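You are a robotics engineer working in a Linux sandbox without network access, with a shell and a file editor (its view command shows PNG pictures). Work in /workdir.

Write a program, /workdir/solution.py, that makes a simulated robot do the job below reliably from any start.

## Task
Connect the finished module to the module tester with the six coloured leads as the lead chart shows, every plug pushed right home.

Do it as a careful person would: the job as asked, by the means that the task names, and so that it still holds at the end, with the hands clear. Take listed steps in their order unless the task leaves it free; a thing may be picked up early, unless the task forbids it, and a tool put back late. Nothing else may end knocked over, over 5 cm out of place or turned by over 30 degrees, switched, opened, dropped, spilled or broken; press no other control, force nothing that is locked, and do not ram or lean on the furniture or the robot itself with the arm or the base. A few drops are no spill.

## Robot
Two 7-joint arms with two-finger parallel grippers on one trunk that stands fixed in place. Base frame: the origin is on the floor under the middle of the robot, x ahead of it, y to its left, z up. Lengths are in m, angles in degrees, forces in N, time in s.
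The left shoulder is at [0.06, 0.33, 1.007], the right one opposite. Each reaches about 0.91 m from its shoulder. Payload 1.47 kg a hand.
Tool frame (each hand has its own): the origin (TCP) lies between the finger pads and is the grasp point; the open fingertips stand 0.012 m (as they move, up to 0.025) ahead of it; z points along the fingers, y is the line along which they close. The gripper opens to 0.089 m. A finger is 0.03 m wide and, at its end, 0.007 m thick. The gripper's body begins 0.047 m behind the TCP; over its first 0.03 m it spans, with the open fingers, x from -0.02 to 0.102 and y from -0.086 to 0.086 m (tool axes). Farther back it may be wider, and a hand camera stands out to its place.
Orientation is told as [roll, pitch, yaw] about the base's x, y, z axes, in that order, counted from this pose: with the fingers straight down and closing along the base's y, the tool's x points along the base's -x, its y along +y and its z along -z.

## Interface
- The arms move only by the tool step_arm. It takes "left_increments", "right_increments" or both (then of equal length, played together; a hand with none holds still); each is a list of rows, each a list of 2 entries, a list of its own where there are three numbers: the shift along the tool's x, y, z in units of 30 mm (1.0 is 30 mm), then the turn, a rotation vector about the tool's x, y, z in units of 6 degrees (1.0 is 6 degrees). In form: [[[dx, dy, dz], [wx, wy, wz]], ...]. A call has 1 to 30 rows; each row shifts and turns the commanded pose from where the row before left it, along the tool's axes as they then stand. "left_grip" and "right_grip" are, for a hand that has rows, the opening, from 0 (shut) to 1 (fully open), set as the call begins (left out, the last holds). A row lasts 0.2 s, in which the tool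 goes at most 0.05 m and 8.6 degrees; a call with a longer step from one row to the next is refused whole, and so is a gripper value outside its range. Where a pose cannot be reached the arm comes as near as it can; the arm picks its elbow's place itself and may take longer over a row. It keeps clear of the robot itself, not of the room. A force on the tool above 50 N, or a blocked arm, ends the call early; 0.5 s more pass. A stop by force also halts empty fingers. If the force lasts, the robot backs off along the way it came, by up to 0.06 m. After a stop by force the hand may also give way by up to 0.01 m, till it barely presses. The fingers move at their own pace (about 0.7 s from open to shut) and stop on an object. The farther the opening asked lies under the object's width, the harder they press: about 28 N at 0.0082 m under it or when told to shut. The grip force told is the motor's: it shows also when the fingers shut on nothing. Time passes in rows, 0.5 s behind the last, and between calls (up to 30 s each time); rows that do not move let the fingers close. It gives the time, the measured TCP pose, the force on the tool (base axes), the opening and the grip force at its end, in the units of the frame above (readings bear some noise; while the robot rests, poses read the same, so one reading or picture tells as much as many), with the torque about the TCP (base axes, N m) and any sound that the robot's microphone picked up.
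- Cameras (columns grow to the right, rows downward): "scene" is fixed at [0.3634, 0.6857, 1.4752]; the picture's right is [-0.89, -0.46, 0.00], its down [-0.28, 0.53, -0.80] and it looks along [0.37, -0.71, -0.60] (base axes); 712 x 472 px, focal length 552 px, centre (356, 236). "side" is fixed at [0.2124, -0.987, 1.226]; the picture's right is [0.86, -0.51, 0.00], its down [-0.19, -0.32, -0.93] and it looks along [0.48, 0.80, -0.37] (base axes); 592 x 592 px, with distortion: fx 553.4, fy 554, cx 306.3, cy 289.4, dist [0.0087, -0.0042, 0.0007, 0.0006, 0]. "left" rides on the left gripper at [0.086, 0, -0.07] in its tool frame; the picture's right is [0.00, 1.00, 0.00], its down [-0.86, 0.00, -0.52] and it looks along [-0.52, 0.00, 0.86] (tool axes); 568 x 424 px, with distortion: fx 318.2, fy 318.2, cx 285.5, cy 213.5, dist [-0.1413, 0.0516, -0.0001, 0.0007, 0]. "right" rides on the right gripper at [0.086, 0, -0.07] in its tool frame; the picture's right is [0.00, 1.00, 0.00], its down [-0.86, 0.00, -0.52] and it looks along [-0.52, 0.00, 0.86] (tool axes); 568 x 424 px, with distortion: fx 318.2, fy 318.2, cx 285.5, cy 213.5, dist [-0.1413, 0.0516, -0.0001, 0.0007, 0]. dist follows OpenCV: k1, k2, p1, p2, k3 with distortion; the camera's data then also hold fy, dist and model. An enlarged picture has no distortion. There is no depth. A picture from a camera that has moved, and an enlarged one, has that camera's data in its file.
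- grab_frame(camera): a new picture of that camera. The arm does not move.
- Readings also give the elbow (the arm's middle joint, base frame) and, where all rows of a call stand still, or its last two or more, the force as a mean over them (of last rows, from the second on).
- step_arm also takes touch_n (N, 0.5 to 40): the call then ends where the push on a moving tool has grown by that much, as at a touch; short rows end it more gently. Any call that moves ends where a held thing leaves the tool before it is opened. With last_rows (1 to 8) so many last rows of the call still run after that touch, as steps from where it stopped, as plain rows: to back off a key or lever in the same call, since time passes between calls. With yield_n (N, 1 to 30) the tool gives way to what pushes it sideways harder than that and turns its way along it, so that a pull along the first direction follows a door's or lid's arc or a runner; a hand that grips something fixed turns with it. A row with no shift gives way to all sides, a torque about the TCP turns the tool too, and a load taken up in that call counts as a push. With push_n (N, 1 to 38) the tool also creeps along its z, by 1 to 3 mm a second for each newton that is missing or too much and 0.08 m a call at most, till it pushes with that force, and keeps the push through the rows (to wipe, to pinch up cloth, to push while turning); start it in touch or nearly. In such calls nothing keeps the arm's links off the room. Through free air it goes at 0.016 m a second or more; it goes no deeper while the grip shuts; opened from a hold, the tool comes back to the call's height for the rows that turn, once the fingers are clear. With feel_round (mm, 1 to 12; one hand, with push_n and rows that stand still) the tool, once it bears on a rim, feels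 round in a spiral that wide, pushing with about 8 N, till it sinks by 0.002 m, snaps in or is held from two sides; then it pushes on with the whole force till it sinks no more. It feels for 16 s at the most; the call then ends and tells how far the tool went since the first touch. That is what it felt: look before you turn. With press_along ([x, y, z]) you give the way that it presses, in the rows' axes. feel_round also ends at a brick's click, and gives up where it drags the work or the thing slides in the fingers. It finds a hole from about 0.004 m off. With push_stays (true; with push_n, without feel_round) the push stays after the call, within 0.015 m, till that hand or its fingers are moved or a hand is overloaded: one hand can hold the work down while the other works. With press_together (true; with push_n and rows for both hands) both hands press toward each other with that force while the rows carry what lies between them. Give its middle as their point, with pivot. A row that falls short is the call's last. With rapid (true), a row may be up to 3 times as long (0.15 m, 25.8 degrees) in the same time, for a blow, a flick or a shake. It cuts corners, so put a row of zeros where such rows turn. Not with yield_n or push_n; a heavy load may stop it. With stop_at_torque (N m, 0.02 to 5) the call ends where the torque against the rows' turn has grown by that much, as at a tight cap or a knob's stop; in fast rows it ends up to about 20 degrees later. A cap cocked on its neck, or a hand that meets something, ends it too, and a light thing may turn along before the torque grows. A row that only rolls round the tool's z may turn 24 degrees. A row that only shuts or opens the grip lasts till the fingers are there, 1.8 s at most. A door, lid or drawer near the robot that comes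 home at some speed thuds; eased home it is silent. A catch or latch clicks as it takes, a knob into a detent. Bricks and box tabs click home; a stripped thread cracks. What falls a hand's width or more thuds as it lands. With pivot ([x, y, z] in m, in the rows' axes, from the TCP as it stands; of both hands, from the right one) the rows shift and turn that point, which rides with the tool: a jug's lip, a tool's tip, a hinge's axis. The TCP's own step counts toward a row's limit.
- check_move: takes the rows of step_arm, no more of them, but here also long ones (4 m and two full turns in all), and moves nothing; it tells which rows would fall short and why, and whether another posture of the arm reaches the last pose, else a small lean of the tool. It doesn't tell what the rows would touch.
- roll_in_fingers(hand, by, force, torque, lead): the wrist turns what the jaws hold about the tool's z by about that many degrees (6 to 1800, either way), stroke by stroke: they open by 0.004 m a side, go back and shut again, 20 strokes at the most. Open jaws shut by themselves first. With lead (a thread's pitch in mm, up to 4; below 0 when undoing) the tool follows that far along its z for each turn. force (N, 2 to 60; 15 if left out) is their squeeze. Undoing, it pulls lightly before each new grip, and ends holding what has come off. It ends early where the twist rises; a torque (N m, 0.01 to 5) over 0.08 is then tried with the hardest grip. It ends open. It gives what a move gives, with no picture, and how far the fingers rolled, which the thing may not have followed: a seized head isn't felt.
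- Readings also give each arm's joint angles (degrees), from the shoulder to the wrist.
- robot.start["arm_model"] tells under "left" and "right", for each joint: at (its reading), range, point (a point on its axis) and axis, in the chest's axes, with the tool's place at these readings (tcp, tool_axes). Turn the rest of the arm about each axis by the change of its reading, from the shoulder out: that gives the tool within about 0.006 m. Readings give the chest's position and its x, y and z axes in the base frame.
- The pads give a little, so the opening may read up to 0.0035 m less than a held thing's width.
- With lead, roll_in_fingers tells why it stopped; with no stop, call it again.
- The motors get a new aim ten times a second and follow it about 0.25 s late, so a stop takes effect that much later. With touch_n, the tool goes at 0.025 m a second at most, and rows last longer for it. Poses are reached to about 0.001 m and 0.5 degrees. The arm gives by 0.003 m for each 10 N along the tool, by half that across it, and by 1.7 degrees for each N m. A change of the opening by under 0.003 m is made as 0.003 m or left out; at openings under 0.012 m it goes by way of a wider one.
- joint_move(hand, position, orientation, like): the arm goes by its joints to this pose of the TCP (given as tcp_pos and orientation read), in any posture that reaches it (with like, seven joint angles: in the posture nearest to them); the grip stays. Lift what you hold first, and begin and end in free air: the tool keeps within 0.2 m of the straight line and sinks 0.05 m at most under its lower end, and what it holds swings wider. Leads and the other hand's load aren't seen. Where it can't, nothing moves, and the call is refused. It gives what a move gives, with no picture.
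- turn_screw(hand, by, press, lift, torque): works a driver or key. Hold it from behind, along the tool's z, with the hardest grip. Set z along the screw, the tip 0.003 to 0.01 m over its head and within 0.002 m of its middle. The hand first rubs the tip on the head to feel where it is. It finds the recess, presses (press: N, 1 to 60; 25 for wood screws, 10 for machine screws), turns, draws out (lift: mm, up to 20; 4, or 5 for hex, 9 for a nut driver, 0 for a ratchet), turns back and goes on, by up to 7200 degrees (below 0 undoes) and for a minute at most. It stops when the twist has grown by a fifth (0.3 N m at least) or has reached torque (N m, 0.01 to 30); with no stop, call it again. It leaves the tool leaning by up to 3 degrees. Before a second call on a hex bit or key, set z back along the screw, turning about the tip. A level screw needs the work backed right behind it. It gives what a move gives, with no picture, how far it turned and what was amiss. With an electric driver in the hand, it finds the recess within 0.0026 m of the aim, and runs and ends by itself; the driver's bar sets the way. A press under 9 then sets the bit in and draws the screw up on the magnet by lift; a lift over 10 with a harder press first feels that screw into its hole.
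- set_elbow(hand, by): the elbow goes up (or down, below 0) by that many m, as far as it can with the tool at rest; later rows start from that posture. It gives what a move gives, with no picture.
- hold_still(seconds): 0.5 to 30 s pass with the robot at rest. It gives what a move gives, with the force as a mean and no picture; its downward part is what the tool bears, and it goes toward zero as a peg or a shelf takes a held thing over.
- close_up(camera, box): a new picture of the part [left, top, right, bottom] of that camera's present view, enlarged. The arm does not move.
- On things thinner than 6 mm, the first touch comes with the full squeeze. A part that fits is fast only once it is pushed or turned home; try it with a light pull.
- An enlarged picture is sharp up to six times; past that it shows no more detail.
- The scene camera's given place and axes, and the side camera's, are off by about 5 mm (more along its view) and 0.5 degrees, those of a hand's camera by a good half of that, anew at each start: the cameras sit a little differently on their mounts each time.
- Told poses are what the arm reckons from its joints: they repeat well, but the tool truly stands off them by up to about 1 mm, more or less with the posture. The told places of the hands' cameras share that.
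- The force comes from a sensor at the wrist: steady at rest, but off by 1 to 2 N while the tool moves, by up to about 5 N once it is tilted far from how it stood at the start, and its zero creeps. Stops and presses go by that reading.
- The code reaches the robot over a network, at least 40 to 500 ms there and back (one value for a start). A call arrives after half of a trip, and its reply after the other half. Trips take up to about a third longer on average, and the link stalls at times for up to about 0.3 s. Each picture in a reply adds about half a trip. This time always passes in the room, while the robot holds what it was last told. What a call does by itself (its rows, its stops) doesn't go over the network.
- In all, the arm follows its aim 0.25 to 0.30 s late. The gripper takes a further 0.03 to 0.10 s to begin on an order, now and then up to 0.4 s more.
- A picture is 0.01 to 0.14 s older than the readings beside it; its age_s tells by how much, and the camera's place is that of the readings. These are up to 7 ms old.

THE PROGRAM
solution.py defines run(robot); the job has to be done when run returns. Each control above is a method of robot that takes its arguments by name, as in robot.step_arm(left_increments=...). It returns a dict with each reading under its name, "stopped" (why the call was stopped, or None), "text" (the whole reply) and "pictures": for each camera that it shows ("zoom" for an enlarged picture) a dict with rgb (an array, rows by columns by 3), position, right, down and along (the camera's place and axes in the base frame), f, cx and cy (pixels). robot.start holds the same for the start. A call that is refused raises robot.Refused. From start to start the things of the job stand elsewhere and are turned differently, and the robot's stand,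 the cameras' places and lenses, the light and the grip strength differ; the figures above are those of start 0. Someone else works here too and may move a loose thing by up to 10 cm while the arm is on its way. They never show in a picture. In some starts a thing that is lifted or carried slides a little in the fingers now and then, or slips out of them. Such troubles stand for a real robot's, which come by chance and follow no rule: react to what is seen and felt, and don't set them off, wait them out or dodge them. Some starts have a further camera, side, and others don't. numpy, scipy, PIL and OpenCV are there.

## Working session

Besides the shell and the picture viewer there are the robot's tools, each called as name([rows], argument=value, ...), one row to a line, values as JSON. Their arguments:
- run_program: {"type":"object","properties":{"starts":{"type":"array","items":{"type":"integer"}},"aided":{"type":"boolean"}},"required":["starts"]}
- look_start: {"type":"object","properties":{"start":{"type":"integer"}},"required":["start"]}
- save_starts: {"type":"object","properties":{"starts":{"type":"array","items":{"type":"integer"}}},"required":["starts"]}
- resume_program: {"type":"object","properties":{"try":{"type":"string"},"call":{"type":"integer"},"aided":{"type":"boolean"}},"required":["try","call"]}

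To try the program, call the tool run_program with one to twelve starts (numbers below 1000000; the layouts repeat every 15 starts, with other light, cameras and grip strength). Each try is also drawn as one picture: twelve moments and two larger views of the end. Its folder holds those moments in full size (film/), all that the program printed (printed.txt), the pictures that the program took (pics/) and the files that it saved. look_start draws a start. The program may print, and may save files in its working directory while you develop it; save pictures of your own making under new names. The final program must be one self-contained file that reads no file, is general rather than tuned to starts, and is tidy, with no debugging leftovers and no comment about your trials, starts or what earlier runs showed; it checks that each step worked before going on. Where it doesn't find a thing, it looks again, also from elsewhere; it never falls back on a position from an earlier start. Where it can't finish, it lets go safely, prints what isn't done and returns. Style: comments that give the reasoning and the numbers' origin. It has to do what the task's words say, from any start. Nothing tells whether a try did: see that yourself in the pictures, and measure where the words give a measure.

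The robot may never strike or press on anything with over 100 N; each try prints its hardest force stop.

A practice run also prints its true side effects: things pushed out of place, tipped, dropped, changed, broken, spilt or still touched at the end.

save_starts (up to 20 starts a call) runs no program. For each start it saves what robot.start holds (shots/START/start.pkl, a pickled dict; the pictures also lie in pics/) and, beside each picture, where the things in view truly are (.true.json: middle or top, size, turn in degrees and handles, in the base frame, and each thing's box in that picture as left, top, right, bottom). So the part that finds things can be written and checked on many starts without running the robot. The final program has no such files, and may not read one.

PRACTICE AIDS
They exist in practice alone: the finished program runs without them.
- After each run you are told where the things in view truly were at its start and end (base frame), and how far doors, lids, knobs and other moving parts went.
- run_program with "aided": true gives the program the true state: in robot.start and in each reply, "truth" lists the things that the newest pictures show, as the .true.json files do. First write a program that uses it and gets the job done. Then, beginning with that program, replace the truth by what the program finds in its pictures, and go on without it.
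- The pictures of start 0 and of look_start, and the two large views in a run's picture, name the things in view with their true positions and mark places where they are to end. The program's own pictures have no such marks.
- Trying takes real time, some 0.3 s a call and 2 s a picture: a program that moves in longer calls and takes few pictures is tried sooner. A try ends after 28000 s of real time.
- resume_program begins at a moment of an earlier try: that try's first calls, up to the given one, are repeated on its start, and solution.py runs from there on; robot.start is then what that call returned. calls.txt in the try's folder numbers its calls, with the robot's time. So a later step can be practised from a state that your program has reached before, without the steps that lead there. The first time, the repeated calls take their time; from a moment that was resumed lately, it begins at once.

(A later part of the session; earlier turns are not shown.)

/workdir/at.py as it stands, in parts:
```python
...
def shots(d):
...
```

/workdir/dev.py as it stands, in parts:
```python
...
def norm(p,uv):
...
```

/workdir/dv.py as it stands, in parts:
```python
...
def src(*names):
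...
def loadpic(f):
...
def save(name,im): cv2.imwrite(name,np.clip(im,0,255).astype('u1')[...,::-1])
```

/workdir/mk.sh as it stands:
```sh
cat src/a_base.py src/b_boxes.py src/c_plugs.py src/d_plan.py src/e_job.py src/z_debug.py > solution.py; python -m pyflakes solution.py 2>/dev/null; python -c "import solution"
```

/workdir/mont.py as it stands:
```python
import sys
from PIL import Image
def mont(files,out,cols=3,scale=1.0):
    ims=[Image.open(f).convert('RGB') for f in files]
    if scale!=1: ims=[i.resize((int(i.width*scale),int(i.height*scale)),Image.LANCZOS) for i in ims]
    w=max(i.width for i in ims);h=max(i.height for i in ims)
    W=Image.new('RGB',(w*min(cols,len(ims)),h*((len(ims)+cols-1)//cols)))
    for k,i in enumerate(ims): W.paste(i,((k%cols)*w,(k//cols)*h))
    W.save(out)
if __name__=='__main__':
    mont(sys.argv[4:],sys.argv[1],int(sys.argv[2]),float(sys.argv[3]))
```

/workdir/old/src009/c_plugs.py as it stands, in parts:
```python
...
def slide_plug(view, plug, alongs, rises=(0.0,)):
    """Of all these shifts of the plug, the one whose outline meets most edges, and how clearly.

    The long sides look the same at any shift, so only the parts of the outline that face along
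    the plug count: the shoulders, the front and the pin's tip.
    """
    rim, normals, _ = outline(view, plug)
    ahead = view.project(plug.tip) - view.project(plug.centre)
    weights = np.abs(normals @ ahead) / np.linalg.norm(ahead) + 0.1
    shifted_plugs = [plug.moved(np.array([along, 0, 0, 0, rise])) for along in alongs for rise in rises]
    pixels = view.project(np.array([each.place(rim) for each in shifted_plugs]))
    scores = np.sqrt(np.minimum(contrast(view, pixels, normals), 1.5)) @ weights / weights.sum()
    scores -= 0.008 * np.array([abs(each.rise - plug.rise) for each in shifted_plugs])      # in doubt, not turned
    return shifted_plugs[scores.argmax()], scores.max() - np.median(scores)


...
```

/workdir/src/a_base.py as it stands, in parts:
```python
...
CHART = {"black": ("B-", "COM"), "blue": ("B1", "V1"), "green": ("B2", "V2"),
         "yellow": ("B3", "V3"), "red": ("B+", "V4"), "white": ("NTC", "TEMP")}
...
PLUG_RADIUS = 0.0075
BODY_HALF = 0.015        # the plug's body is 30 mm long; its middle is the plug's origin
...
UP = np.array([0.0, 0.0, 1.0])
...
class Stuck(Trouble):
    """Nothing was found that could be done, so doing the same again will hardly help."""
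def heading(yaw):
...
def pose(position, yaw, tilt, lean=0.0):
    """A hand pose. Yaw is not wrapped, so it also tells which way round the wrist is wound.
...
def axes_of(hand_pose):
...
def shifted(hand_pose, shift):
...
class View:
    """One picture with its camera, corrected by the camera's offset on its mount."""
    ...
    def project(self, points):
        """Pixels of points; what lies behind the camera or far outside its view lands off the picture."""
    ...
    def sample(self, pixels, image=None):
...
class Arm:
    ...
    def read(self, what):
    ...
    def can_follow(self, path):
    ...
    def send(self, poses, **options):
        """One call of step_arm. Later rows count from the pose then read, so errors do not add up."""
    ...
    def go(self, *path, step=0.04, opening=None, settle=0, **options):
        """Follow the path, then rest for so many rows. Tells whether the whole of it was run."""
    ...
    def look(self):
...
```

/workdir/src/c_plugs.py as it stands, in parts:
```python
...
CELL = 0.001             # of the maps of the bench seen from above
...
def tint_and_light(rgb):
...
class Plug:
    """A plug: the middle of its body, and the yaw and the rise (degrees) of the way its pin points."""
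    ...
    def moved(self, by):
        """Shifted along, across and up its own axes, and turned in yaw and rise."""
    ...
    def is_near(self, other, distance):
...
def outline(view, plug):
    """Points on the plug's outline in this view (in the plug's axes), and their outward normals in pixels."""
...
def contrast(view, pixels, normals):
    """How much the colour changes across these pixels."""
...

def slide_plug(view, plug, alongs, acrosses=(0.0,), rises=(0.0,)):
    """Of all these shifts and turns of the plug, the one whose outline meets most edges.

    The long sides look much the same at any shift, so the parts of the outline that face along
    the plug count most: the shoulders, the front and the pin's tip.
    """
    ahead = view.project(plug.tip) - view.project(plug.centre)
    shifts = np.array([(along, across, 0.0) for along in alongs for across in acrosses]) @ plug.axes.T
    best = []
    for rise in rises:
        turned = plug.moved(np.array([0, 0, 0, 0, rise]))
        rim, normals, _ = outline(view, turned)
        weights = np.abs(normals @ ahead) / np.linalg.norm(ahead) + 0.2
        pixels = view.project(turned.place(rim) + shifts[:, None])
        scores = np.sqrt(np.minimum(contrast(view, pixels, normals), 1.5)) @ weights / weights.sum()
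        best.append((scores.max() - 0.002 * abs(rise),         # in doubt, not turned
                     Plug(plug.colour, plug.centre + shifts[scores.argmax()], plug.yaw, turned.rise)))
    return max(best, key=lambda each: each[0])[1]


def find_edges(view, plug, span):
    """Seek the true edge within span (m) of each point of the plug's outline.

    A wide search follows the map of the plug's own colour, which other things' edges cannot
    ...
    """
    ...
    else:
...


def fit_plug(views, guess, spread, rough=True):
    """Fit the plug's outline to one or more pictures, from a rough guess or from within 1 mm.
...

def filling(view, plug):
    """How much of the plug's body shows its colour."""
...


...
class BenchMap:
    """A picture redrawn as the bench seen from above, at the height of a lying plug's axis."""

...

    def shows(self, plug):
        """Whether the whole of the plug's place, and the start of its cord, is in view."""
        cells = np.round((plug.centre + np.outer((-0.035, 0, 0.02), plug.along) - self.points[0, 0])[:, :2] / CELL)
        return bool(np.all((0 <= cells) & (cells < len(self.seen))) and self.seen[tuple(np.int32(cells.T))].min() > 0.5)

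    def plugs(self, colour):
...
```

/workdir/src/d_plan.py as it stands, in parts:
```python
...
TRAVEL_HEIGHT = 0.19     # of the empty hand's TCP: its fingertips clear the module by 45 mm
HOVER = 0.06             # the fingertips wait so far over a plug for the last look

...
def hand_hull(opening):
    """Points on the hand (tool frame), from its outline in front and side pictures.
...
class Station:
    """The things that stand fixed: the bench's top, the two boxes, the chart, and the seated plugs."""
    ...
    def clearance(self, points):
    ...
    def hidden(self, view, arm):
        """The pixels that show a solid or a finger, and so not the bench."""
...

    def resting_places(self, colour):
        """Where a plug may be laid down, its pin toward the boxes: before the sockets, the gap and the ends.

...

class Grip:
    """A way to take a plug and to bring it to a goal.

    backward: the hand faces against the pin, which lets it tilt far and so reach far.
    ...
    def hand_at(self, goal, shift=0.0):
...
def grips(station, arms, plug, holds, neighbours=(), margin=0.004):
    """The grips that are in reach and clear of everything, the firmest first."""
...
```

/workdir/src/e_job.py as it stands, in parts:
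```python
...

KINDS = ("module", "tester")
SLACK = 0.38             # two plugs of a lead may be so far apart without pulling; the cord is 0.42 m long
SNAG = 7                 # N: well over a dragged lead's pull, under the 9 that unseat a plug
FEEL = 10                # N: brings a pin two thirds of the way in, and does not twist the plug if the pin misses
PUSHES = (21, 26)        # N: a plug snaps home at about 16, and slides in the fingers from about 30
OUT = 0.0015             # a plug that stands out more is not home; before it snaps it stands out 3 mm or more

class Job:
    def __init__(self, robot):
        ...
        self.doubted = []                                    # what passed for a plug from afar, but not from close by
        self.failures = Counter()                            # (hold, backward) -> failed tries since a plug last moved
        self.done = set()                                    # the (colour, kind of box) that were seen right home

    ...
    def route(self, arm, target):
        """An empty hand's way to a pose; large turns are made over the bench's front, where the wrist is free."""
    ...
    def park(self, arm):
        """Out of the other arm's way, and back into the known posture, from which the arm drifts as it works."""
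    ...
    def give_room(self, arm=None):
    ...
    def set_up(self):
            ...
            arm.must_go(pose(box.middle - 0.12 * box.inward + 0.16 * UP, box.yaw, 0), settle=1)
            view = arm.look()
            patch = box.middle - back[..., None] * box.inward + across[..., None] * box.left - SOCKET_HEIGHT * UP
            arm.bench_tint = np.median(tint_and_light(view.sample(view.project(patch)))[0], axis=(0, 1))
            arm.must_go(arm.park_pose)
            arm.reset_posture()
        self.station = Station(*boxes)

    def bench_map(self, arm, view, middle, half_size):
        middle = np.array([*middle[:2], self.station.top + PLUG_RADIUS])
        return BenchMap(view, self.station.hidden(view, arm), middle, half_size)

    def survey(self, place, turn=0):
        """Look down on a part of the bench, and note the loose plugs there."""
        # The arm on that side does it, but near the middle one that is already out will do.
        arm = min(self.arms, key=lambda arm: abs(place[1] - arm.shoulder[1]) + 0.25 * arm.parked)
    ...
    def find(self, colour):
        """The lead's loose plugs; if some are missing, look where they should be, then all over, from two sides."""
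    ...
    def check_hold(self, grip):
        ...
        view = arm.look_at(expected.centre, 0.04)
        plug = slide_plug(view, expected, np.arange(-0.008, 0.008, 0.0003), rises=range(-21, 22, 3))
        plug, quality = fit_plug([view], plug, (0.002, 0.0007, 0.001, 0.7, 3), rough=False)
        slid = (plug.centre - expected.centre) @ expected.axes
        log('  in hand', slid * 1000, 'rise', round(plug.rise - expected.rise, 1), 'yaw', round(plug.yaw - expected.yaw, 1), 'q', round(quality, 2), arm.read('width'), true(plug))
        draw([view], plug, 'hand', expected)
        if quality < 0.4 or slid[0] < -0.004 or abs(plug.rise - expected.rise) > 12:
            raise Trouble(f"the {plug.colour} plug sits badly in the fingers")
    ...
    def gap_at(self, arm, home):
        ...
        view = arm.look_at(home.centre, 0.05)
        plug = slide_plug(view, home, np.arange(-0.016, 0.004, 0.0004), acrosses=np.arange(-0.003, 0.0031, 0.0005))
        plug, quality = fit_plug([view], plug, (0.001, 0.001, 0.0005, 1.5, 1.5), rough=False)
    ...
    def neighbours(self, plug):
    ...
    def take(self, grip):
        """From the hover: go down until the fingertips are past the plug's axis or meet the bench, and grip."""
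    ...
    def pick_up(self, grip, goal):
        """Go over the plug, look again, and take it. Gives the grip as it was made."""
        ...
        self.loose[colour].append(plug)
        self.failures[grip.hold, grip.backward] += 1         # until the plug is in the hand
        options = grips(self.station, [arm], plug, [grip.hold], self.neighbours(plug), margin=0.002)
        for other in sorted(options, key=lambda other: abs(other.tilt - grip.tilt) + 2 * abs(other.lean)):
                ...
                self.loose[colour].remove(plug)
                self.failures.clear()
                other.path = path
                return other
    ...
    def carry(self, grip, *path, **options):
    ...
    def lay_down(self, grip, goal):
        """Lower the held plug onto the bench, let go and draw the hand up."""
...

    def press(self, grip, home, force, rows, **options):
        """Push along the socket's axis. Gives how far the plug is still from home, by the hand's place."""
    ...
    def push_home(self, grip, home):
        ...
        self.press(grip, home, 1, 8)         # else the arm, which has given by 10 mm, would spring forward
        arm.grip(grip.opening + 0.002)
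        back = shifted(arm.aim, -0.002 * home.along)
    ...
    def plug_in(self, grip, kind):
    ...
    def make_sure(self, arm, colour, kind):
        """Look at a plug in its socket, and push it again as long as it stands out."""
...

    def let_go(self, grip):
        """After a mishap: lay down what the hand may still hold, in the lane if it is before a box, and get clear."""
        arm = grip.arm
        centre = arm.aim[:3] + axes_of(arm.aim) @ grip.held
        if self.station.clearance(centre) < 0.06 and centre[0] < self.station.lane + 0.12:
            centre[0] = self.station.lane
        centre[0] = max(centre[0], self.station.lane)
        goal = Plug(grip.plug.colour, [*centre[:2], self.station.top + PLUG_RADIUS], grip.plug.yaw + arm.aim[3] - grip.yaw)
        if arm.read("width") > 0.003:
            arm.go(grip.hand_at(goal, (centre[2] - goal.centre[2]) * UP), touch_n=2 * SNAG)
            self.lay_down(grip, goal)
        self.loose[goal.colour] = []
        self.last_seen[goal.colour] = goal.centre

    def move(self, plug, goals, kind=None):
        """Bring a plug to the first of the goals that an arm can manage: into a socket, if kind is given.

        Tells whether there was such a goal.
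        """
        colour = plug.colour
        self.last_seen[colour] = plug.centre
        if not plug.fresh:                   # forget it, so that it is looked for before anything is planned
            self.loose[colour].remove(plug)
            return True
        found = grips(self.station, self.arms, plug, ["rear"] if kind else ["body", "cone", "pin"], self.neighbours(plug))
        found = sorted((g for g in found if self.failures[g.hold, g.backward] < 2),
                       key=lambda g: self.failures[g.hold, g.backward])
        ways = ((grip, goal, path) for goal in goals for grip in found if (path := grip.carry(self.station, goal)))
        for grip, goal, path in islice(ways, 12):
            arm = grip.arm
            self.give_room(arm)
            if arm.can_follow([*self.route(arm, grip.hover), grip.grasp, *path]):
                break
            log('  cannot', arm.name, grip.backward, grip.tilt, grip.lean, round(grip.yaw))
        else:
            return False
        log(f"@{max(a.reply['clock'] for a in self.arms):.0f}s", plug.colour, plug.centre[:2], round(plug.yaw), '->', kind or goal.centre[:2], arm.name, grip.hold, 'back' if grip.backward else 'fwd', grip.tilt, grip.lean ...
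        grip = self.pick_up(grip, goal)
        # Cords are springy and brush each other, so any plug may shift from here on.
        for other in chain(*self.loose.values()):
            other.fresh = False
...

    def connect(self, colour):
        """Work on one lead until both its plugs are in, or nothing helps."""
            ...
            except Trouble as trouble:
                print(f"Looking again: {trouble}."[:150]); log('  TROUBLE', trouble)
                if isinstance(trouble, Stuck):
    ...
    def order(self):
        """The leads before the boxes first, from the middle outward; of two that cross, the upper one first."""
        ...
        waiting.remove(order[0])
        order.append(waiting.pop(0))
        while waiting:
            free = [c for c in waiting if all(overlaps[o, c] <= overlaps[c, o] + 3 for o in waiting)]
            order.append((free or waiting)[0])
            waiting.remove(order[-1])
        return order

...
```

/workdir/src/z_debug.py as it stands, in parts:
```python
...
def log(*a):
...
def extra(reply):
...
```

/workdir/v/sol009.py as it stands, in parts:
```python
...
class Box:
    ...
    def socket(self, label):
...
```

View /workdir/v/m.png

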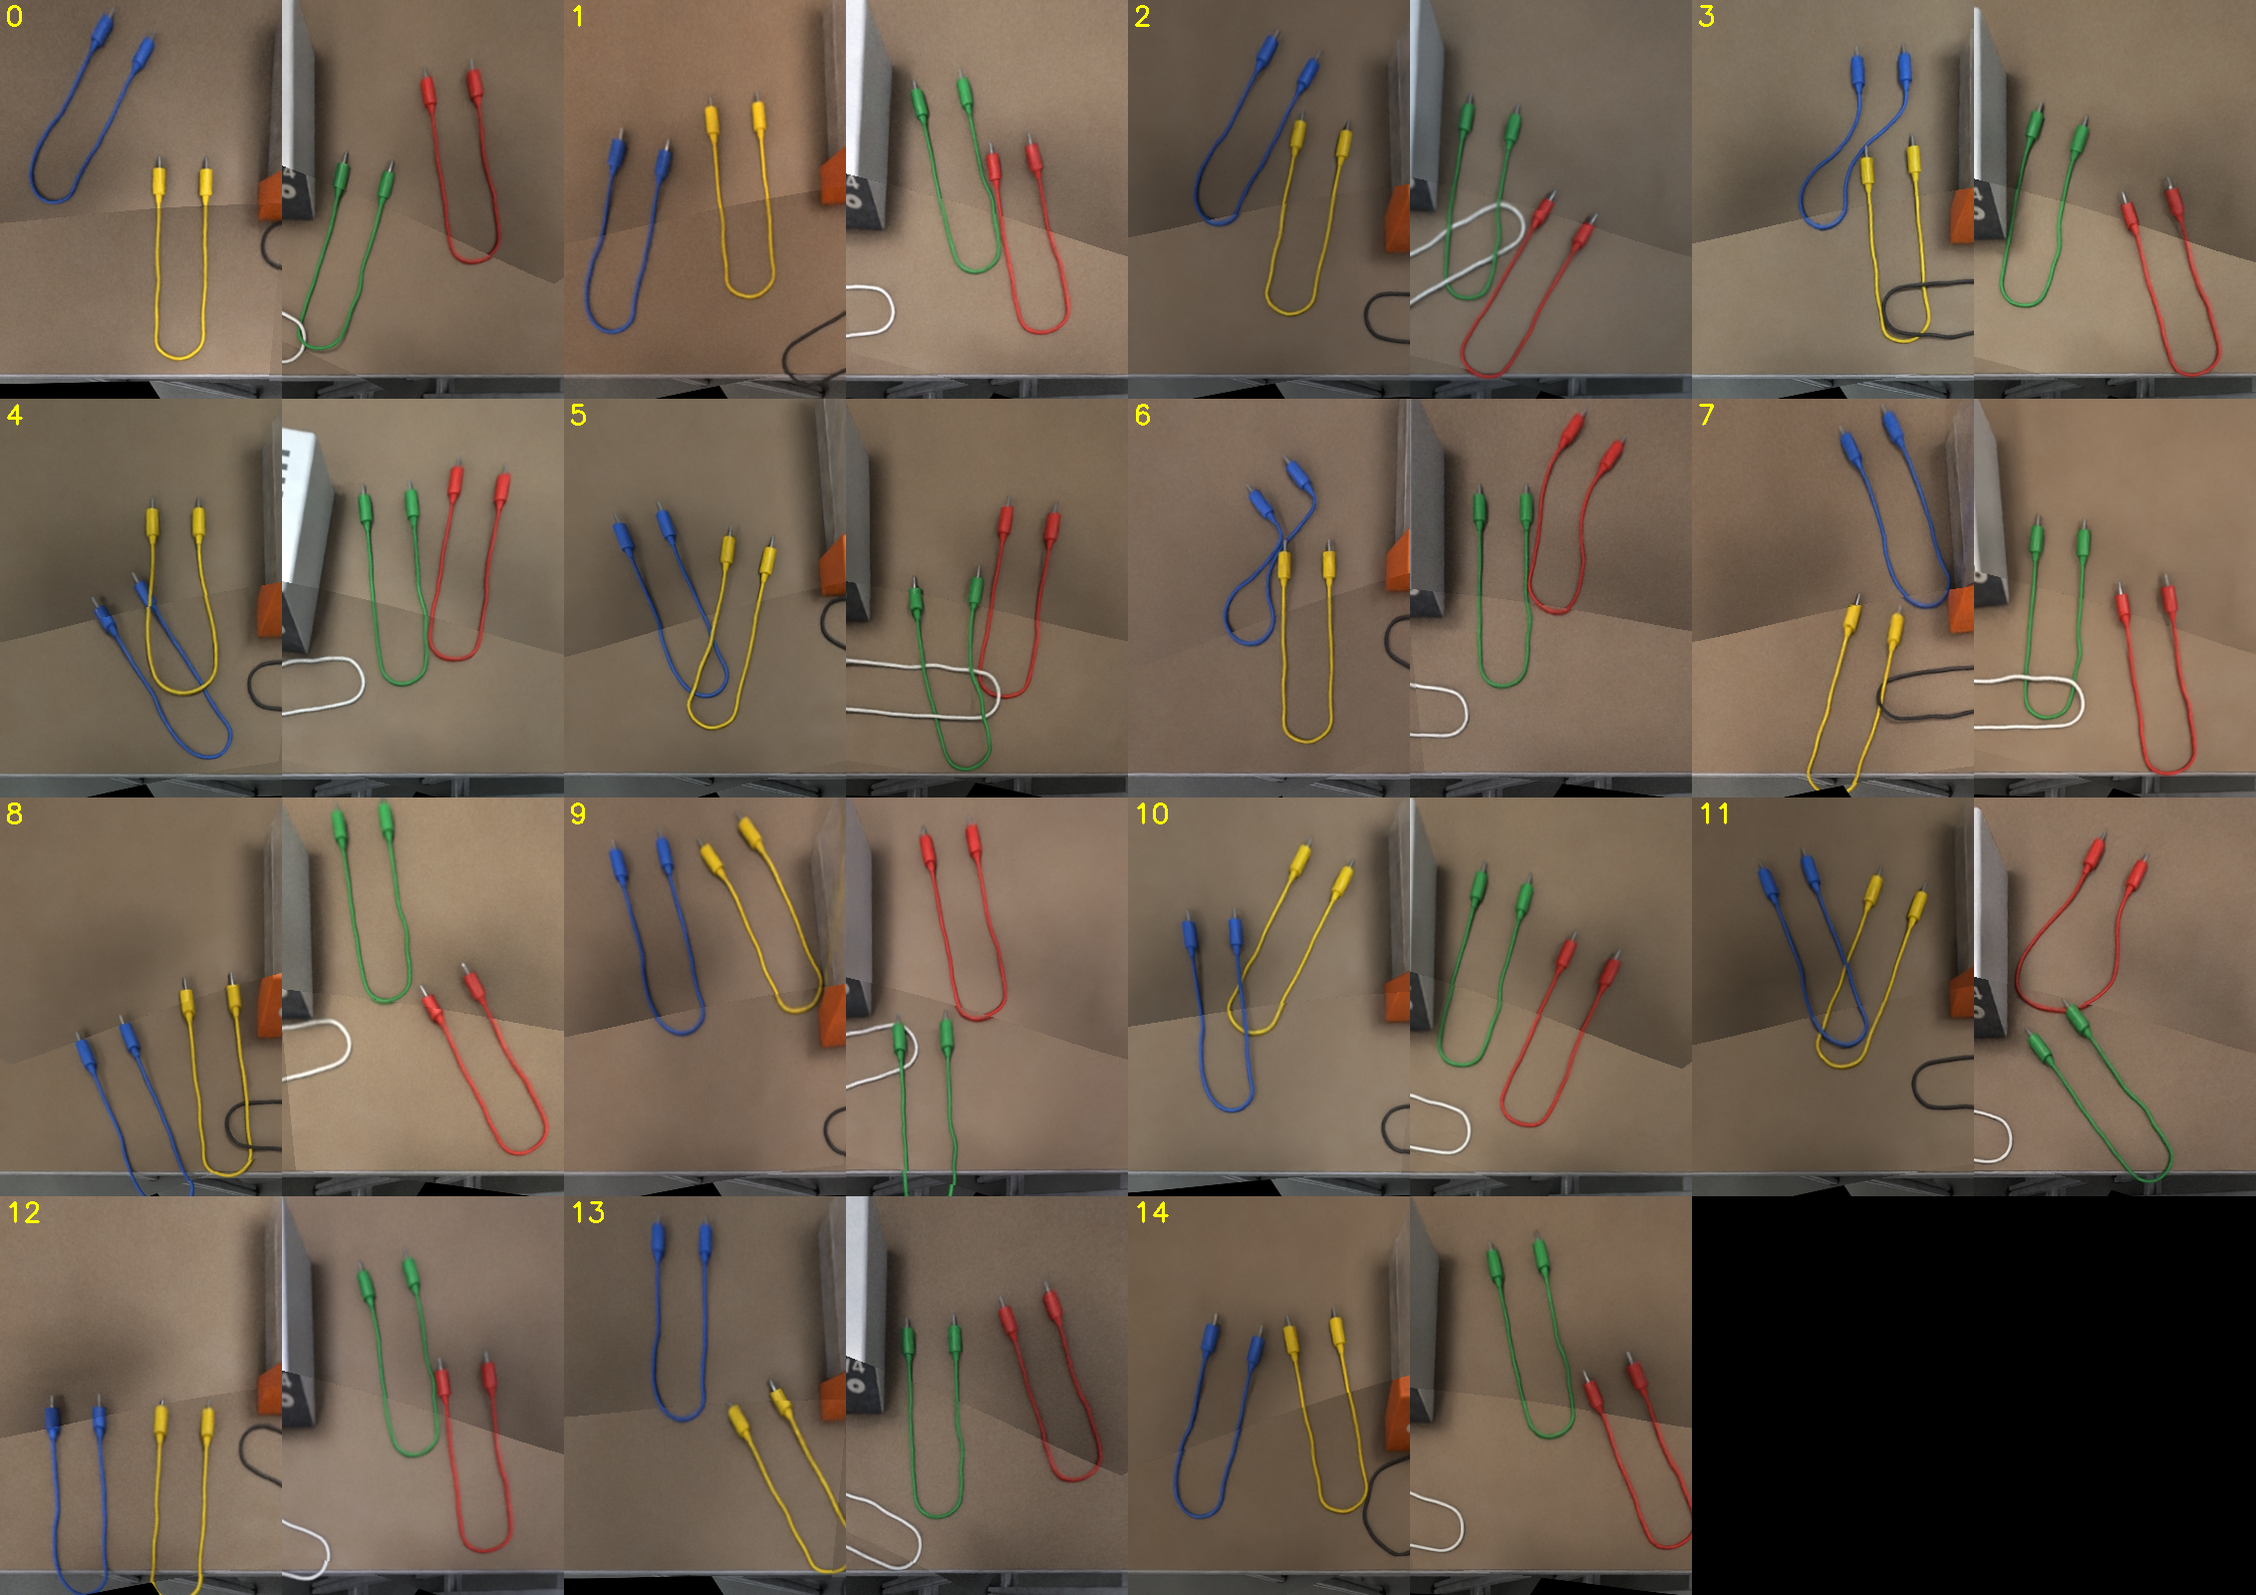

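```bash
cd /workdir && python - <<'E'
import re
def sub(f,a,b):
    t=open(f).read(); assert t.count(a)==1,(f,a,t.count(a)); open(f,'w').write(t.replace(a,b))
c='src/c_plugs.py'
sub(c,'''def slide_plug(view, plug, alongs, acrosses=(0.0,), rises=(0.0,)):
    """Of all these shifts and turns of the plug, the one whose outline meets most edges.
''','''def slide_plug(view, plug, alongs, acrosses):
    """Of all these shifts of the plug, the one whose outline meets most edges.
''')
t=open(c).read(); i=t.index('    best = []\n    for rise in rises'); j=t.index('\n\ndef find_edges')
open(c,'w').write(t[:i]+'''    rim, normals, _ = outline(view, plug)
    weights = np.abs(normals @ ahead) / np.linalg.norm(ahead) + 0.2
    pixels = view.project(plug.place(rim) + shifts[:, None])
    scores = np.sqrt(np.minimum(contrast(view, pixels, normals), 1.5)) @ weights
    return Plug(plug.colour, plug.centre + shifts[scores.argmax()], plug.yaw, plug.rise)
'''+t[j:])
sub(c,'''def filling(view, plug):''','''def place_held_plug(view, expected):
    """The best fit to a plug between the fingers, where it can only have slid or tipped.

    A plug that tips forward hides its pin and so fits rather well by chance: in doubt, not tipped.
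    """
    fits = []
    for rise in range(-12, 13, 4):
        guess = slide_plug(view, expected.moved(np.array([0, 0, 0, 0, rise])),
                           np.arange(-0.008, 0.008, 0.0003), np.linspace(-0.0015, 0.0015, 7))
        fits.append(fit_plug([view], guess, (0.002, 0.0007, 0.001, 0.7, 3), rough=False))
    return max(fits, key=lambda fit: fit[1] - 0.012 * abs(fit[0].rise - expected.rise))


def filling(view, plug):''')
sub(c,'''    """A picture redrawn as the bench seen from above, at the height of a lying plug's axis."""''','''    """A picture redrawn as the bench seen from above, at the height of middle."""''')
sub(c,'''    def shows(self, plug):
        """Whether the whole of the plug's place, and the start of its cord, is in view."""
        cells = np.round((plug.centre + np.outer((-0.035, 0, 0.02), plug.along) - self.points[0, 0])[:, :2] / CELL)
        return bool(np.all((0 <= cells) & (cells < len(self.seen))) and self.seen[tuple(np.int32(cells.T))].min() > 0.5)
''','''    def least_along(self, image, plug, first, last):
        """The least value of a map under a stretch of the plug's axis; 0 beyond the map's rim."""
        cells = (plug.centre + np.outer(np.linspace(first, last, 5), plug.along) - self.points[0, 0]) / CELL
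        return cv2.remap(image, np.float32(cells[None, :, 1::-1]), None, cv2.INTER_NEAREST).min()

    def shows(self, plug):
        """Whether the whole of the plug's place, and the start of its cord, is in view."""
        return self.least_along(self.seen, plug, -0.035, 0.02) > 0.5

    def room_for(self, colour):
        """A map of the distance to the nearest lead of another colour; 0 where the bench is not in view."""
        others = np.uint8(np.max([self.maps[other] for other in CHART if other != colour], axis=0) > 0.4)
        others = cv2.morphologyEx(others, cv2.MORPH_OPEN, np.ones((2, 2), np.uint8))       # specks of grain
        return np.float32(cv2.distanceTransform(1 - others, cv2.DIST_L2, 3) * CELL * (self.seen > 0.5))
''')

d='src/d_plan.py'
t=open(d).read(); i=t.index('    def resting_places'); j=t.index('\n\nclass Grip')
open(d,'w').write(t[:i]+'''    def resting_places(self, colour, partner):
        """Where a plug may be laid down before the boxes, but not under a seated plug's cord.

        A cord keeps the bend at its middle, so it lies like two legs on a hinge. The plug is laid in
        line with its leg, as far as a hand can then take it; else it would swing there when let go.
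        """
        sockets = np.vstack([box.sockets for box in self.boxes.values()])
        taken = [self.home(*end).centre[1] for end in self.seated]
        places = []
        for y, back in product(self.gap[1] + np.arange(-0.35, 0.351, 0.007), (0.05, 0.06, 0.07, 0.085)):
            front = sockets[np.argsort(abs(sockets[:, 1] - y))[:2], 0].min()
            yaw = np.degrees(np.arcsin(np.clip((y - partner[1]) / CORD, -0.4, 0.4)))
            if all(abs(y - other) > 0.025 for other in taken):
                places.append(Plug(colour, [front - back, y, self.top + PLUG_RADIUS], yaw))
        return places
'''+t[j:])
sub(d,'''HOVER = 0.06  ''','''CORD = 0.42              # a lead's length between its plugs
HOVER = 0.06  ''')

e='src/e_job.py'
sub(e,'''SLACK = 0.38             # two plugs of a lead may be so far apart without pulling; the cord is 0.42 m long
''','''SLACK = 0.38             # two plugs of a lead may be so far apart without pulling the cord taut
TRAIL = 0.22             # a plug that is dragged by the cord trails at least so far behind the other
''')
sub(e,'''PUSHES = (21, 26)        # N: a plug snaps home at about 16, and slides in the fingers from about 30
''','''PUSHES = (13, 21, 26, 26)   # N: a plug snaps home at about 16, and slides in the fingers from about 30
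SIDE_STIFFNESS = 1500    # N/m of the outstretched arm across a push
''')
sub(e,'''        self.failures = Counter()                            # (hold, backward) -> failed tries since a plug last moved
''','''        self.cords = None                                    # a map of the cords, from the last look down
        self.failures = Counter()                            # (end, hold, backward) -> failed tries since a move worked
''')
sub(e,'''    def bench_map(self, arm, view, middle, half_size):
        middle = np.array([*middle[:2], self.station.top + PLUG_RADIUS])
        return BenchMap(view, self.station.hidden(view, arm), middle, half_size)

    def survey(self, place, turn=0):
        """Look down on a part of the bench, and note the loose plugs there."""
''','''    def bench_map(self, arm, view, middle, half_size, height=PLUG_RADIUS):
        middle = np.array([*middle[:2], self.station.top + height])
        return BenchMap(view, self.station.hidden(view, arm), middle, half_size)

    def look_down(self, place, turn=0):
        """Look down on a part of the bench, and note the cords there. Gives the view and its map."""
''')
sub(e,'''        view = arm.look()
        bench = self.bench_map(arm, view, place, 0.2)
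''','''        view = arm.look()
        self.cords = self.bench_map(arm, view, place, 0.2, 0.025)      # near the boxes they hang about so high
        return view, self.bench_map(arm, view, place, 0.2)

    def survey(self, place, turn=0):
        """Note the loose plugs on a part of the bench."""
        view, bench = self.look_down(place, turn)
''')
sub(e,'''        plug = slide_plug(view, expected, np.arange(-0.008, 0.008, 0.0003), rises=range(-21, 22, 3))
        plug, quality = fit_plug([view], plug, (0.002, 0.0007, 0.001, 0.7, 3), rough=False)
''','''        plug, quality = place_held_plug(view, expected)
''')
sub(e,'quality < 0.4 or slid[0] < -0.004 or abs(plug.rise - expected.rise) > 12','quality < 0.6 or slid[0] < -0.004 or abs(plug.rise - expected.rise) > 10')
sub(e,'acrosses=np.arange(-0.003, 0.0031, 0.0005))','np.linspace(-0.003, 0.003, 13))')
sub(e,'''        self.failures[grip.hold, grip.backward] += 1         # until the plug is in the hand
''','')
sub(e,'''                self.failures.clear()
                other.path = path''','''                other.path = path''')
t=open(e).read(); i=t.index('    def press('); j=t.index('        arm.grip(grip.opening + 0.002)')
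open(e,'w').write(t[:i]+'''    def press(self, grip, home, force, rows, aside=(0, 0, 0), **options):
        """Push along the socket's axis. Gives how far the plug is still from home, by the hand's place."""
        arm = grip.arm
        arm.send([shifted(arm.aim, aside)] * rows, push_n=force,
                 press_along=(home.along @ axes_of(arm.aim)).tolist(), **options)
        short = (grip.hand_at(home) - arm.aim)[:3] @ home.axes
        log(f'  press {force}: short', short * 1000, extra(arm.reply), np.array(arm.read('ft_force')) @ home.axes)
        return short[0]

    def push_home(self, grip, home):
        """With the pin in its hole: push until the plug snaps home, ease off, let go and draw the fingers up.

        The arm is stiffest along its length, so a push also loads the pin from the side, which
        would jam it. Each stage therefore gives way to the side load that is to be expected.
        """
        arm, given = grip.arm, np.zeros(3)
        for force in PUSHES:
            load = np.array(arm.read("ft_force"))
            push = -load @ home.along
            aside = (load + push * home.along) * force / max(push, PUSHES[0]) / SIDE_STIFFNESS
            given += aside
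            self.press(grip, home, force, 10, aside)
            if "heard: snap" in arm.reply["text"]:
                break
        self.press(grip, home, 1, 8, -given)     # else the arm, which has given by 10 mm, would spring forward
'''+t[j:])
t=open(e).read(); i=t.index('    def let_go('); j=t.index('    def connect(')
open(e,'w').write(t[:i]+'''    def let_go(self, grip):
        """After a mishap: lay down what the hand may still hold, if possible at a free place close by, and get clear."""
        arm = grip.arm
        centre = arm.aim[:3] + axes_of(arm.aim) @ grip.held
        x = self.station.lane if self.station.clearance(centre) < 0.06 and centre[0] < self.station.lane + 0.12 else centre[0]
        goal = Plug(grip.plug.colour, [max(x, self.station.lane), centre[1], self.station.top + PLUG_RADIUS],
                    grip.plug.yaw + arm.aim[3] - grip.yaw)
        if arm.read("width") > 0.003:
            over = (centre[2] - goal.centre[2]) * UP
            near = self.free_places(goal, centre, lambda y: 0.3 * abs(y - centre[1]) if abs(y - centre[1]) < 0.06 else np.inf)
            goal = next((place for place in near if place.is_near(goal, 0.08)
                         and self.station.room([arm.aim, grip.hand_at(place, over), grip.hand_at(place)], hand_hull(grip.opening)) > 0.002
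                         and arm.can_follow([grip.hand_at(place, over), grip.hand_at(place)])), goal)
            log('  let go at', goal.centre, round(goal.yaw))
            arm.go(grip.hand_at(goal, over), touch_n=1.5 * SNAG)
            self.lay_down(grip, Plug(goal.colour, [*(arm.aim[:3] + axes_of(arm.aim) @ grip.held)[:2], goal.centre[2]],
                                     grip.plug.yaw + arm.aim[3] - grip.yaw))
        self.loose[goal.colour] = []
        self.last_seen[goal.colour] = goal.centre

    def move(self, plug, end, goals=None):
        """Bring the plug of this end to the first of the resting places that an arm can manage, or,
        if none are given, into its socket. Tells whether there was a way."""
        colour, kind = plug.colour, None if goals else end
        self.last_seen[colour] = plug.centre
        if not plug.fresh:                   # forget it, so that it is looked for before anything is planned
            self.loose[colour].remove(plug)
            return True
        found = grips(self.station, self.arms, plug, ["rear"] if kind else ["body", "cone", "pin"], self.neighbours(plug))
        found = sorted((g for g in found if self.failures[end, g.hold, g.backward] < 2),
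                       key=lambda g: self.failures[end, g.hold, g.backward])
        if not found:
            return False
        ways = ((grip, goal, path) for goal in goals or [self.station.home(colour, end)]
                for grip in found if (path := grip.carry(self.station, goal)))
        for grip, goal, path in islice(ways, 12):
            arm = grip.arm
            self.give_room(arm)
            if arm.can_follow([*self.route(arm, grip.hover), grip.grasp, *path]):
                break
            log('  cannot', arm.name, grip.backward, grip.tilt, grip.lean, round(grip.yaw))
        else:
            return False
        log(f"@{max(a.reply['clock'] for a in self.arms):.0f}s", plug.colour, (plug.centre - self.station.gap)[:2], round(plug.yaw), '->', kind or ((goal.centre - self.station.gap)[:2], round(goal.yaw), round(1000 * goal.room)), arm.name, grip.hold, 'back' if grip.backward else 'fwd', grip.tilt, grip.lean)
        self.failures[end, grip.hold, grip.backward] += 1    # until it has worked
        grip = self.pick_up(grip, goal)
        # Cords are springy and brush each other, so any plug may shift from here on.
        for other in chain(*self.loose.values()):
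            other.fresh = False
        for other in self.loose[colour]:
            pull = other.centre - goal.centre
            if np.linalg.norm(pull) > TRAIL + 0.1:           # it will be dragged along
                other.centre, other.trust = goal.centre + pull * (TRAIL + 0.1) / np.linalg.norm(pull), 1.2
        try:
            if kind:
                self.plug_in(grip, kind)
            else:
                self.carry(grip, *grip.path[:-1])
                goal.fresh = False
                self.lay_down(grip, goal)
        except Trouble:
            if (colour, kind) not in self.station.seated:
                self.let_go(grip)
            raise
        self.failures.clear()
        if kind:
            self.make_sure(arm, colour, kind)
        self.park(arm)
        return True

    # ------------------------------------------------------------ what to do next

    def open_ends(self, colour):
        return [kind for kind in KINDS if (colour, kind) not in self.station.seated]

    def ends(self, colour):
        """Which loose plug goes to which box: the left one to the module, so that the cord gets no loop."""
        plugs, kinds = list(self.find(colour)), self.open_ends(colour)
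        if len(plugs) < len(kinds):
            raise Stuck(f"a plug of the {colour} lead was not found")
        if len(plugs) == 2:
            a, b = plugs
            side_by_side = a.is_near(b, 0.1) and a.along @ b.along > 0.7
            plugs.sort(key=lambda p: -p.centre @ (a.axes[:, 1] if side_by_side else heading(90)))
        return dict(zip(kinds, plugs))

    def free_places(self, plug, partner, cost, look_near=None):
        """Resting places, the best first: with room from the other cords, and at a y that costs little.

        The cost is told as the room (m) that it is worth. Up to 30 mm count; nearer to the boxes than
        70 mm, a plug that swings round gets hard to take.
        """
        if look_near is not None:
            self.look_down(np.array([self.station.lane, look_near, self.station.top]))
        room, given = self.cords.room_for(plug.colour), []

        def worth(place):
            place.room = self.cords.least_along(room, place, -0.021, BODY_HALF)
            return min(place.room, 0.03) - 0.15 * max(0.07 - self.station.clearance(place.centre), 0) - cost(place.centre[1])

        places = [place for place in self.station.resting_places(plug.colour, partner) if cost(place.centre[1]) < np.inf
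                  and not any(place.is_near(other, 0.045) for other in self.neighbours(plug))]
        for place in sorted(places, key=worth, reverse=True):
            if not any(place.is_near(other, 0.009) for other in given):
                given.append(place)
                yield place

    def is_handy(self, place, home):
        """Whether a plug that lay there could be taken and put into its socket."""
        return any(grip.carry(self.station, home) for grip in grips(self.station, self.arms, place, ["rear"]))

    def clear_the_way(self, colour):
        """Move other leads' plugs out from where this lead's cord will lie. Tells whether it moved one."""
        left, right = (self.station.home(colour, kind).centre for kind in KINDS)
        for other in CHART:
            if other == colour or len(self.open_ends(other)) < 2 or not any(
                    right[1] - 0.045 < p.centre[1] < left[1] + 0.045 and p.centre[0] < left[0] for p in self.loose[other]):
                continue
            ends = self.ends(other)
            side = np.sign(np.mean([p.centre[1] for p in ends.values()]) - (left[1] + right[1]) / 2)
            edge = left[1] + 0.07 if side > 0 else right[1] - 0.07
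            # The end that belongs on that side goes first, and farthest.
            for kind, plug in sorted(ends.items(), key=lambda end: side * KINDS.index(end[0])):
                wanted = side * max(side * self.station.home(other, kind).centre[1] - 0.04, side * edge)
                places = self.free_places(plug, ends[OTHER[kind]].centre, look_near=wanted,
                                          cost=lambda y: 0.3 * abs(y - wanted) if side * (y - edge) > 0 else np.inf)
                if side * (wanted - plug.centre[1]) > 0.025 and self.move(plug, kind, places):
                    return True
        return False

    def hand_over(self, kind, ends, homes):
        """The lead lies off to one side: bring this end to the middle, where both arms reach.

        It has to lie well inside the other end's socket. The other plug trails after it, and must
        not be drawn under the plugs that are seated on that side.
        """
        side = 1 if kind == "tester" else -1
        outermost = max(side * self.station.home(*end).centre[1] for end in self.station.seated or [(ends[kind].colour, kind)])

        def cost(y):
            if side * (homes[OTHER[kind]].centre[1] - y) < 0.03:
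                return np.inf
            return 0.05 * abs(y) + 0.2 * max(outermost + 0.06 - TRAIL - side * y, 0)

        places = self.free_places(ends[kind], ends[OTHER[kind]].centre, cost, self.station.gap[1] + 0.04 * side)
        return self.move(ends[kind], kind, (place for place in islice(places, 30) if self.is_handy(place, homes[kind]))) \\
            or self.move(ends[kind], kind, self.free_places(ends[kind], ends[OTHER[kind]].centre, cost))

    def lay_handy(self, kind, ends, homes):
        """Lay a plug where it can be taken for its socket: on its own side of the other end, and within the cord's reach."""
        side = 1 if kind == "module" else -1
        plug, home, partner = ends[kind], homes[kind], ends.get(OTHER[kind], homes[OTHER[kind]]).centre
        middle = (plug.centre[1] + home.centre[1]) / 2

        def cost(y):
            return 0.05 * abs(y - middle) if 0.03 < side * (y - partner[1]) < SLACK - 0.07 else np.inf

        return self.move(plug, kind, (place for place in self.free_places(plug, partner, cost, middle)
                                      if not place.is_near(plug, 0.01) and self.is_handy(place, home)))

    def advance(self, colour):
        """Make one move toward connecting a lead."""
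        ends, homes = self.ends(colour), {kind: self.station.home(colour, kind) for kind in KINDS}

        def span(kind):
            """How far the other loose plug would lie from this end's socket, on its own side."""
            side = 1 if kind == "tester" else -1
            other = ends.get(OTHER[kind])
            if other is None:
                return 0.1
            return np.linalg.norm(other.centre - homes[kind].centre) * (side * (other.centre - homes[kind].centre)[1] > 0.015)

        # First an end that does not drag the other about; then the one nearer the robot, else the
        # other's cord would be laid across it.
        ready = sorted((kind for kind in ends if 0 < span(kind) < SLACK),
                       key=lambda kind: (span(kind) > TRAIL + 0.03, ends[kind].centre[0]))
        for kind in ready:
            if self.move(ends[kind], kind) or self.lay_handy(kind, ends, homes):
                return
        if not ready:
            for kind in sorted(ends, key=lambda kind: -abs(ends[kind].centre[1] - homes[kind].centre[1])):
                if self.hand_over(kind, ends, homes):
                    return
        raise Stuck(f"no plug of the {colour} lead can be taken")

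'''+t[j:])
sub(e,'''KINDS = ("module", "tester")
''','''KINDS = ("module", "tester")
OTHER = {"module": "tester", "tester": "module"}
''')
sub(e,'''        order.append(waiting.pop(0))
''','''        order.append(waiting.pop(0))
        # The clearest place to hand a plug over lies before the module's innermost free socket, so
        # that socket's lead comes last. The tester's side goes first, while its front is still empty.
        last = min(waiting, key=lambda colour: self.station.home(colour, "module").centre[1])
        waiting.sort(key=lambda c: (c == last, any(p.centre[1] > self.station.gap[1] for p in self.loose[c])))
''')
sub(e,'''print(f"Looking again: {trouble}."[:150]);''','''print(f"Looking again: {trouble}."[:90]);''')
E
sh mk.sh; python t10.py >/dev/null 2>&1; cat > t11.py <<'E'
from t10 import *
for f in sorted(glob.glob('runs/013*/d*_hand*.pkl')):
    (view,),e,t=load(f); t0=time.time(); p,q=place_held_plug(view,e)
    tr=f"true rise {t['tilt']-90-e.rise:.0f}" if t else ''
    print(f[9:-4],f'rise {p.rise-e.rise:.1f} q {q:.2f}',((p.centre-e.centre)@e.axes*1000).round(1),tr,f'{time.time()-t0:.1f}s')
E
python t11.py
```

```text
start17/d005_hand_white rise 0.3 q 0.74 [ 0.1 -1.1 -0.2]  0.6s
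start17/d013_hand_white rise 0.5 q 0.81 [-0.2 -0.9 -0.2]  0.6s
start17/d018_hand_black rise 1.2 q 0.90 [ 0.3  0.3 -0.3] true rise 1 0.4s
start17/d023_hand_black rise 1.4 q 0.88 [-0.5  0.8  0.1] true rise 1 0.4s
start17/d029_hand_green rise 1.4 q 0.92 [-0.3  0.1 -0.7] true rise 1 0.4s
start17/d036_hand_green rise 0.6 q 0.86 [-2.7 -0.4 -0.8] true rise 2 0.5s
start17/d050_hand_yellow rise 0.2 q 0.89 [ 0.3  0.  -0.7] true rise -1 0.4s
start17/d055_hand_yellow rise 1.4 q 0.81 [-0.3 -0.9 -0.9] true rise 2 0.5s
start17/d061_hand_yellow rise 0.7 q 0.94 [ 0.5 -0.2 -0.4] true rise 0 0.6s
start17/d069_hand_blue rise 1.1 q 0.90 [ 0.8 -0.  -0.5] true rise 1 0.4s
start17/d074_hand_blue rise -5.8 q 0.90 [-1.4 -0.3 -1.2] true rise -5 0.4s
start17/d080_hand_red rise -3.5 q 0.89 [-0.7 -0.5 -1.3] true rise -3 0.4s
start17/d085_hand_red rise 0.1 q 0.89 [-0.3 -0.2 -0.7] true rise 0 0.4s
start19/d003_hand_white rise 2.3 q 0.73 [ 0.2  1.2 -0.4]  0.5s
start19/d010_hand_white rise 0.3 q 0.79 [-0.8 -0.9 -0.2]  0.8s
start19/d015_hand_black rise 1.4 q 0.88 [-0.4 -0.2 -0.5] true rise 1 0.5s
start19/d021_hand_black rise 1.3 q 0.86 [-0.   1.2 -0.5] true rise 1 0.4s
start19/d023_hand_black rise 0.7 q 0.84 [ 0.1  0.5 -0.2] true rise -0 0.5s
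start19/d029_hand_green rise -0.4 q 0.90 [ 0.2  0.3 -0.4] true rise -0 0.4s
start19/d034_hand_green rise 0.1 q 0.90 [ 1.2  0.9 -0.7] true rise -1 0.4s
start19/d055_hand_yellow rise 2.5 q 0.80 [-1.1 -0.6 -1.4] true rise 3 0.4s
start19/d060_hand_yellow rise 4.1 q 0.89 [-1.9  2.  -1.5] true rise 5 0.5s
start19/d062_hand_yellow rise -0.3 q 0.91 [ 0.   0.8 -0.7] true rise -1 0.4s
start19/d069_hand_blue rise 1.1 q 0.89 [ 0.1  0.7 -0.6] true rise 1 0.4s
start19/d078_hand_red rise 4.1 q 0.90 [ 0.7 -1.1 -0.5] true rise 3 0.4s
start19/d085_hand_red rise 0.9 q 0.88 [ 0.2  0.2 -0.5] true rise 0 0.4s
```

```bash
cd /workdir && cat > t12.py <<'E'
from dv import *
from at import shots
import sys,time
G=src('a_base','b_boxes','c_plugs','d_plan','e_job'); globals().update(G)
class R: start=pickle.load(open('shots/0/start.pkl','rb'))
L=pickle.load(open('layouts.pkl','rb')); tiles=[]
W,B,Gr,Y,Bl='white','black','green','yellow','blue'
for d,t,done,colour in (('013_start19',680,(W,B),Gr),('013_start19',816,(W,B,Gr),Y),('013_start19',1669,(W,B,Gr,Y),Bl),('013_start19',1976,(W,B,Gr,Y,Bl),'red'),('013_start17',674,(W,B),Gr),('013_start17',981,(W,B,Gr),Y),('013_start17',1734,(W,B,Gr,Y),Bl),('013_start17',1858,(W,B,Gr,Y,Bl),'red')):
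    job=Job(R); s=int(d.split('start')[1])%15
    st=job.station=Station(*[Box(k,*v) for k,v in L[s][0].items()]); st.seated={(c,k) for c in done for k in KINDS}
    f=[f for tt,f in shots('runs/'+d) if tt<=float(t)+.6][-1]; pic=loadpic(f); v=View(pic,np.zeros(6))
    x,y=np.meshgrid(np.arange(.53,.62,.004),st.gap[1]+np.arange(-.1,.1,.004)); v.bench_tint=np.median(tint_and_light(v.sample(v.project(np.stack([x,y,x*0+.74],-1))))[0].reshape(-1,2),0)
    arm=job.arms[0]; arm.aim=pose([0,0,5],0,0)
    job.cords=job.bench_map(arm,v,st.gap-[.09,0,0],0.2,0.025); job.look_down=lambda p:None
    side=1 if colour in(Y,Bl) else -1; kind='tester' if side>0 else 'module'
    ends={kind:Plug(colour,st.gap+[.1,side*.32,-.04],0),OTHER[kind]:Plug(colour,st.gap+[.1,side*.38,-.04],0)}
    got=[]; job.move=lambda p,k,places:got.extend(islice(places,3)) or True
    t0=time.time(); job.hand_over(kind,ends,{k:st.home(colour,k) for k in KINDS}); print(d,t,colour,[((p.centre-st.gap)[:2],round(p.yaw),round(p.room*1000)) for p in got],round(time.time()-t0,1))
    c=job.cords; im=v.sample(v.project(c.points)).astype('u1').copy(); im[c.room_for(colour)<0.001]//=3
    for k,p in enumerate(got):
        a,b=[tuple(int(q) for q in ((p.centre+s*p.along-c.points[0,0])/CELL)[1::-1]) for s in(-.021,.031)]; cv2.line(im,a,b,(255,0,255),3 if k==0 else 1)
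    tiles.append(im[::-1,::-1][:400,:400])
save('v/m.png',np.vstack([np.hstack(tiles[:4]),np.hstack(tiles[4:])]))
E
python t12.py
```

```text
013_start19 680 green [(array([-0.091,  0.084]), 24, 35), (array([-0.076,  0.084]), 24, 33), (array([-0.066,  0.091]), 24, 38)] 0.2
013_start19 816 yellow [(array([-0.056,  0.077]), -24, 31), (array([-0.065,  0.07 ]), -24, 30), (array([-0.055,  0.063]), -24, 27)] 0.3
013_start19 1669 blue [(array([-0.055,  0.07 ]), -24, 17), (array([-0.065,  0.07 ]), -24, 14), (array([-0.075,  0.063]), -24, 11)] 0.3
013_start19 1976 red [(array([-0.089, -0.007]), 24, 0), (array([-0.074, -0.007]), 24, 0), (array([-0.064, -0.007]), 24, 0)] 0.2
013_start17 674 green [(array([-0.098,  0.084]), 24, 33), (array([-0.088,  0.084]), 24, 43), (array([-0.097,  0.07 ]), 24, 33)] 0.2
013_start17 981 yellow [(array([-0.078,  0.077]), -24, 11), (array([-0.113,  0.077]), -24, 8), (array([-0.097,  0.07 ]), -24, 8)] 0.3
013_start17 1734 blue [(array([-0.077,  0.063]), -24, 9), (array([-0.112,  0.07 ]), -24, 1), (array([-0.097,  0.063]), -24, 2)] 0.5
013_start17 1858 red [(array([-0.076,  0.007]), 24, 16), (array([-0.076, -0.007]), 24, 10), (array([-0.096,  0.007]), 24, 10)] 0.4
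```

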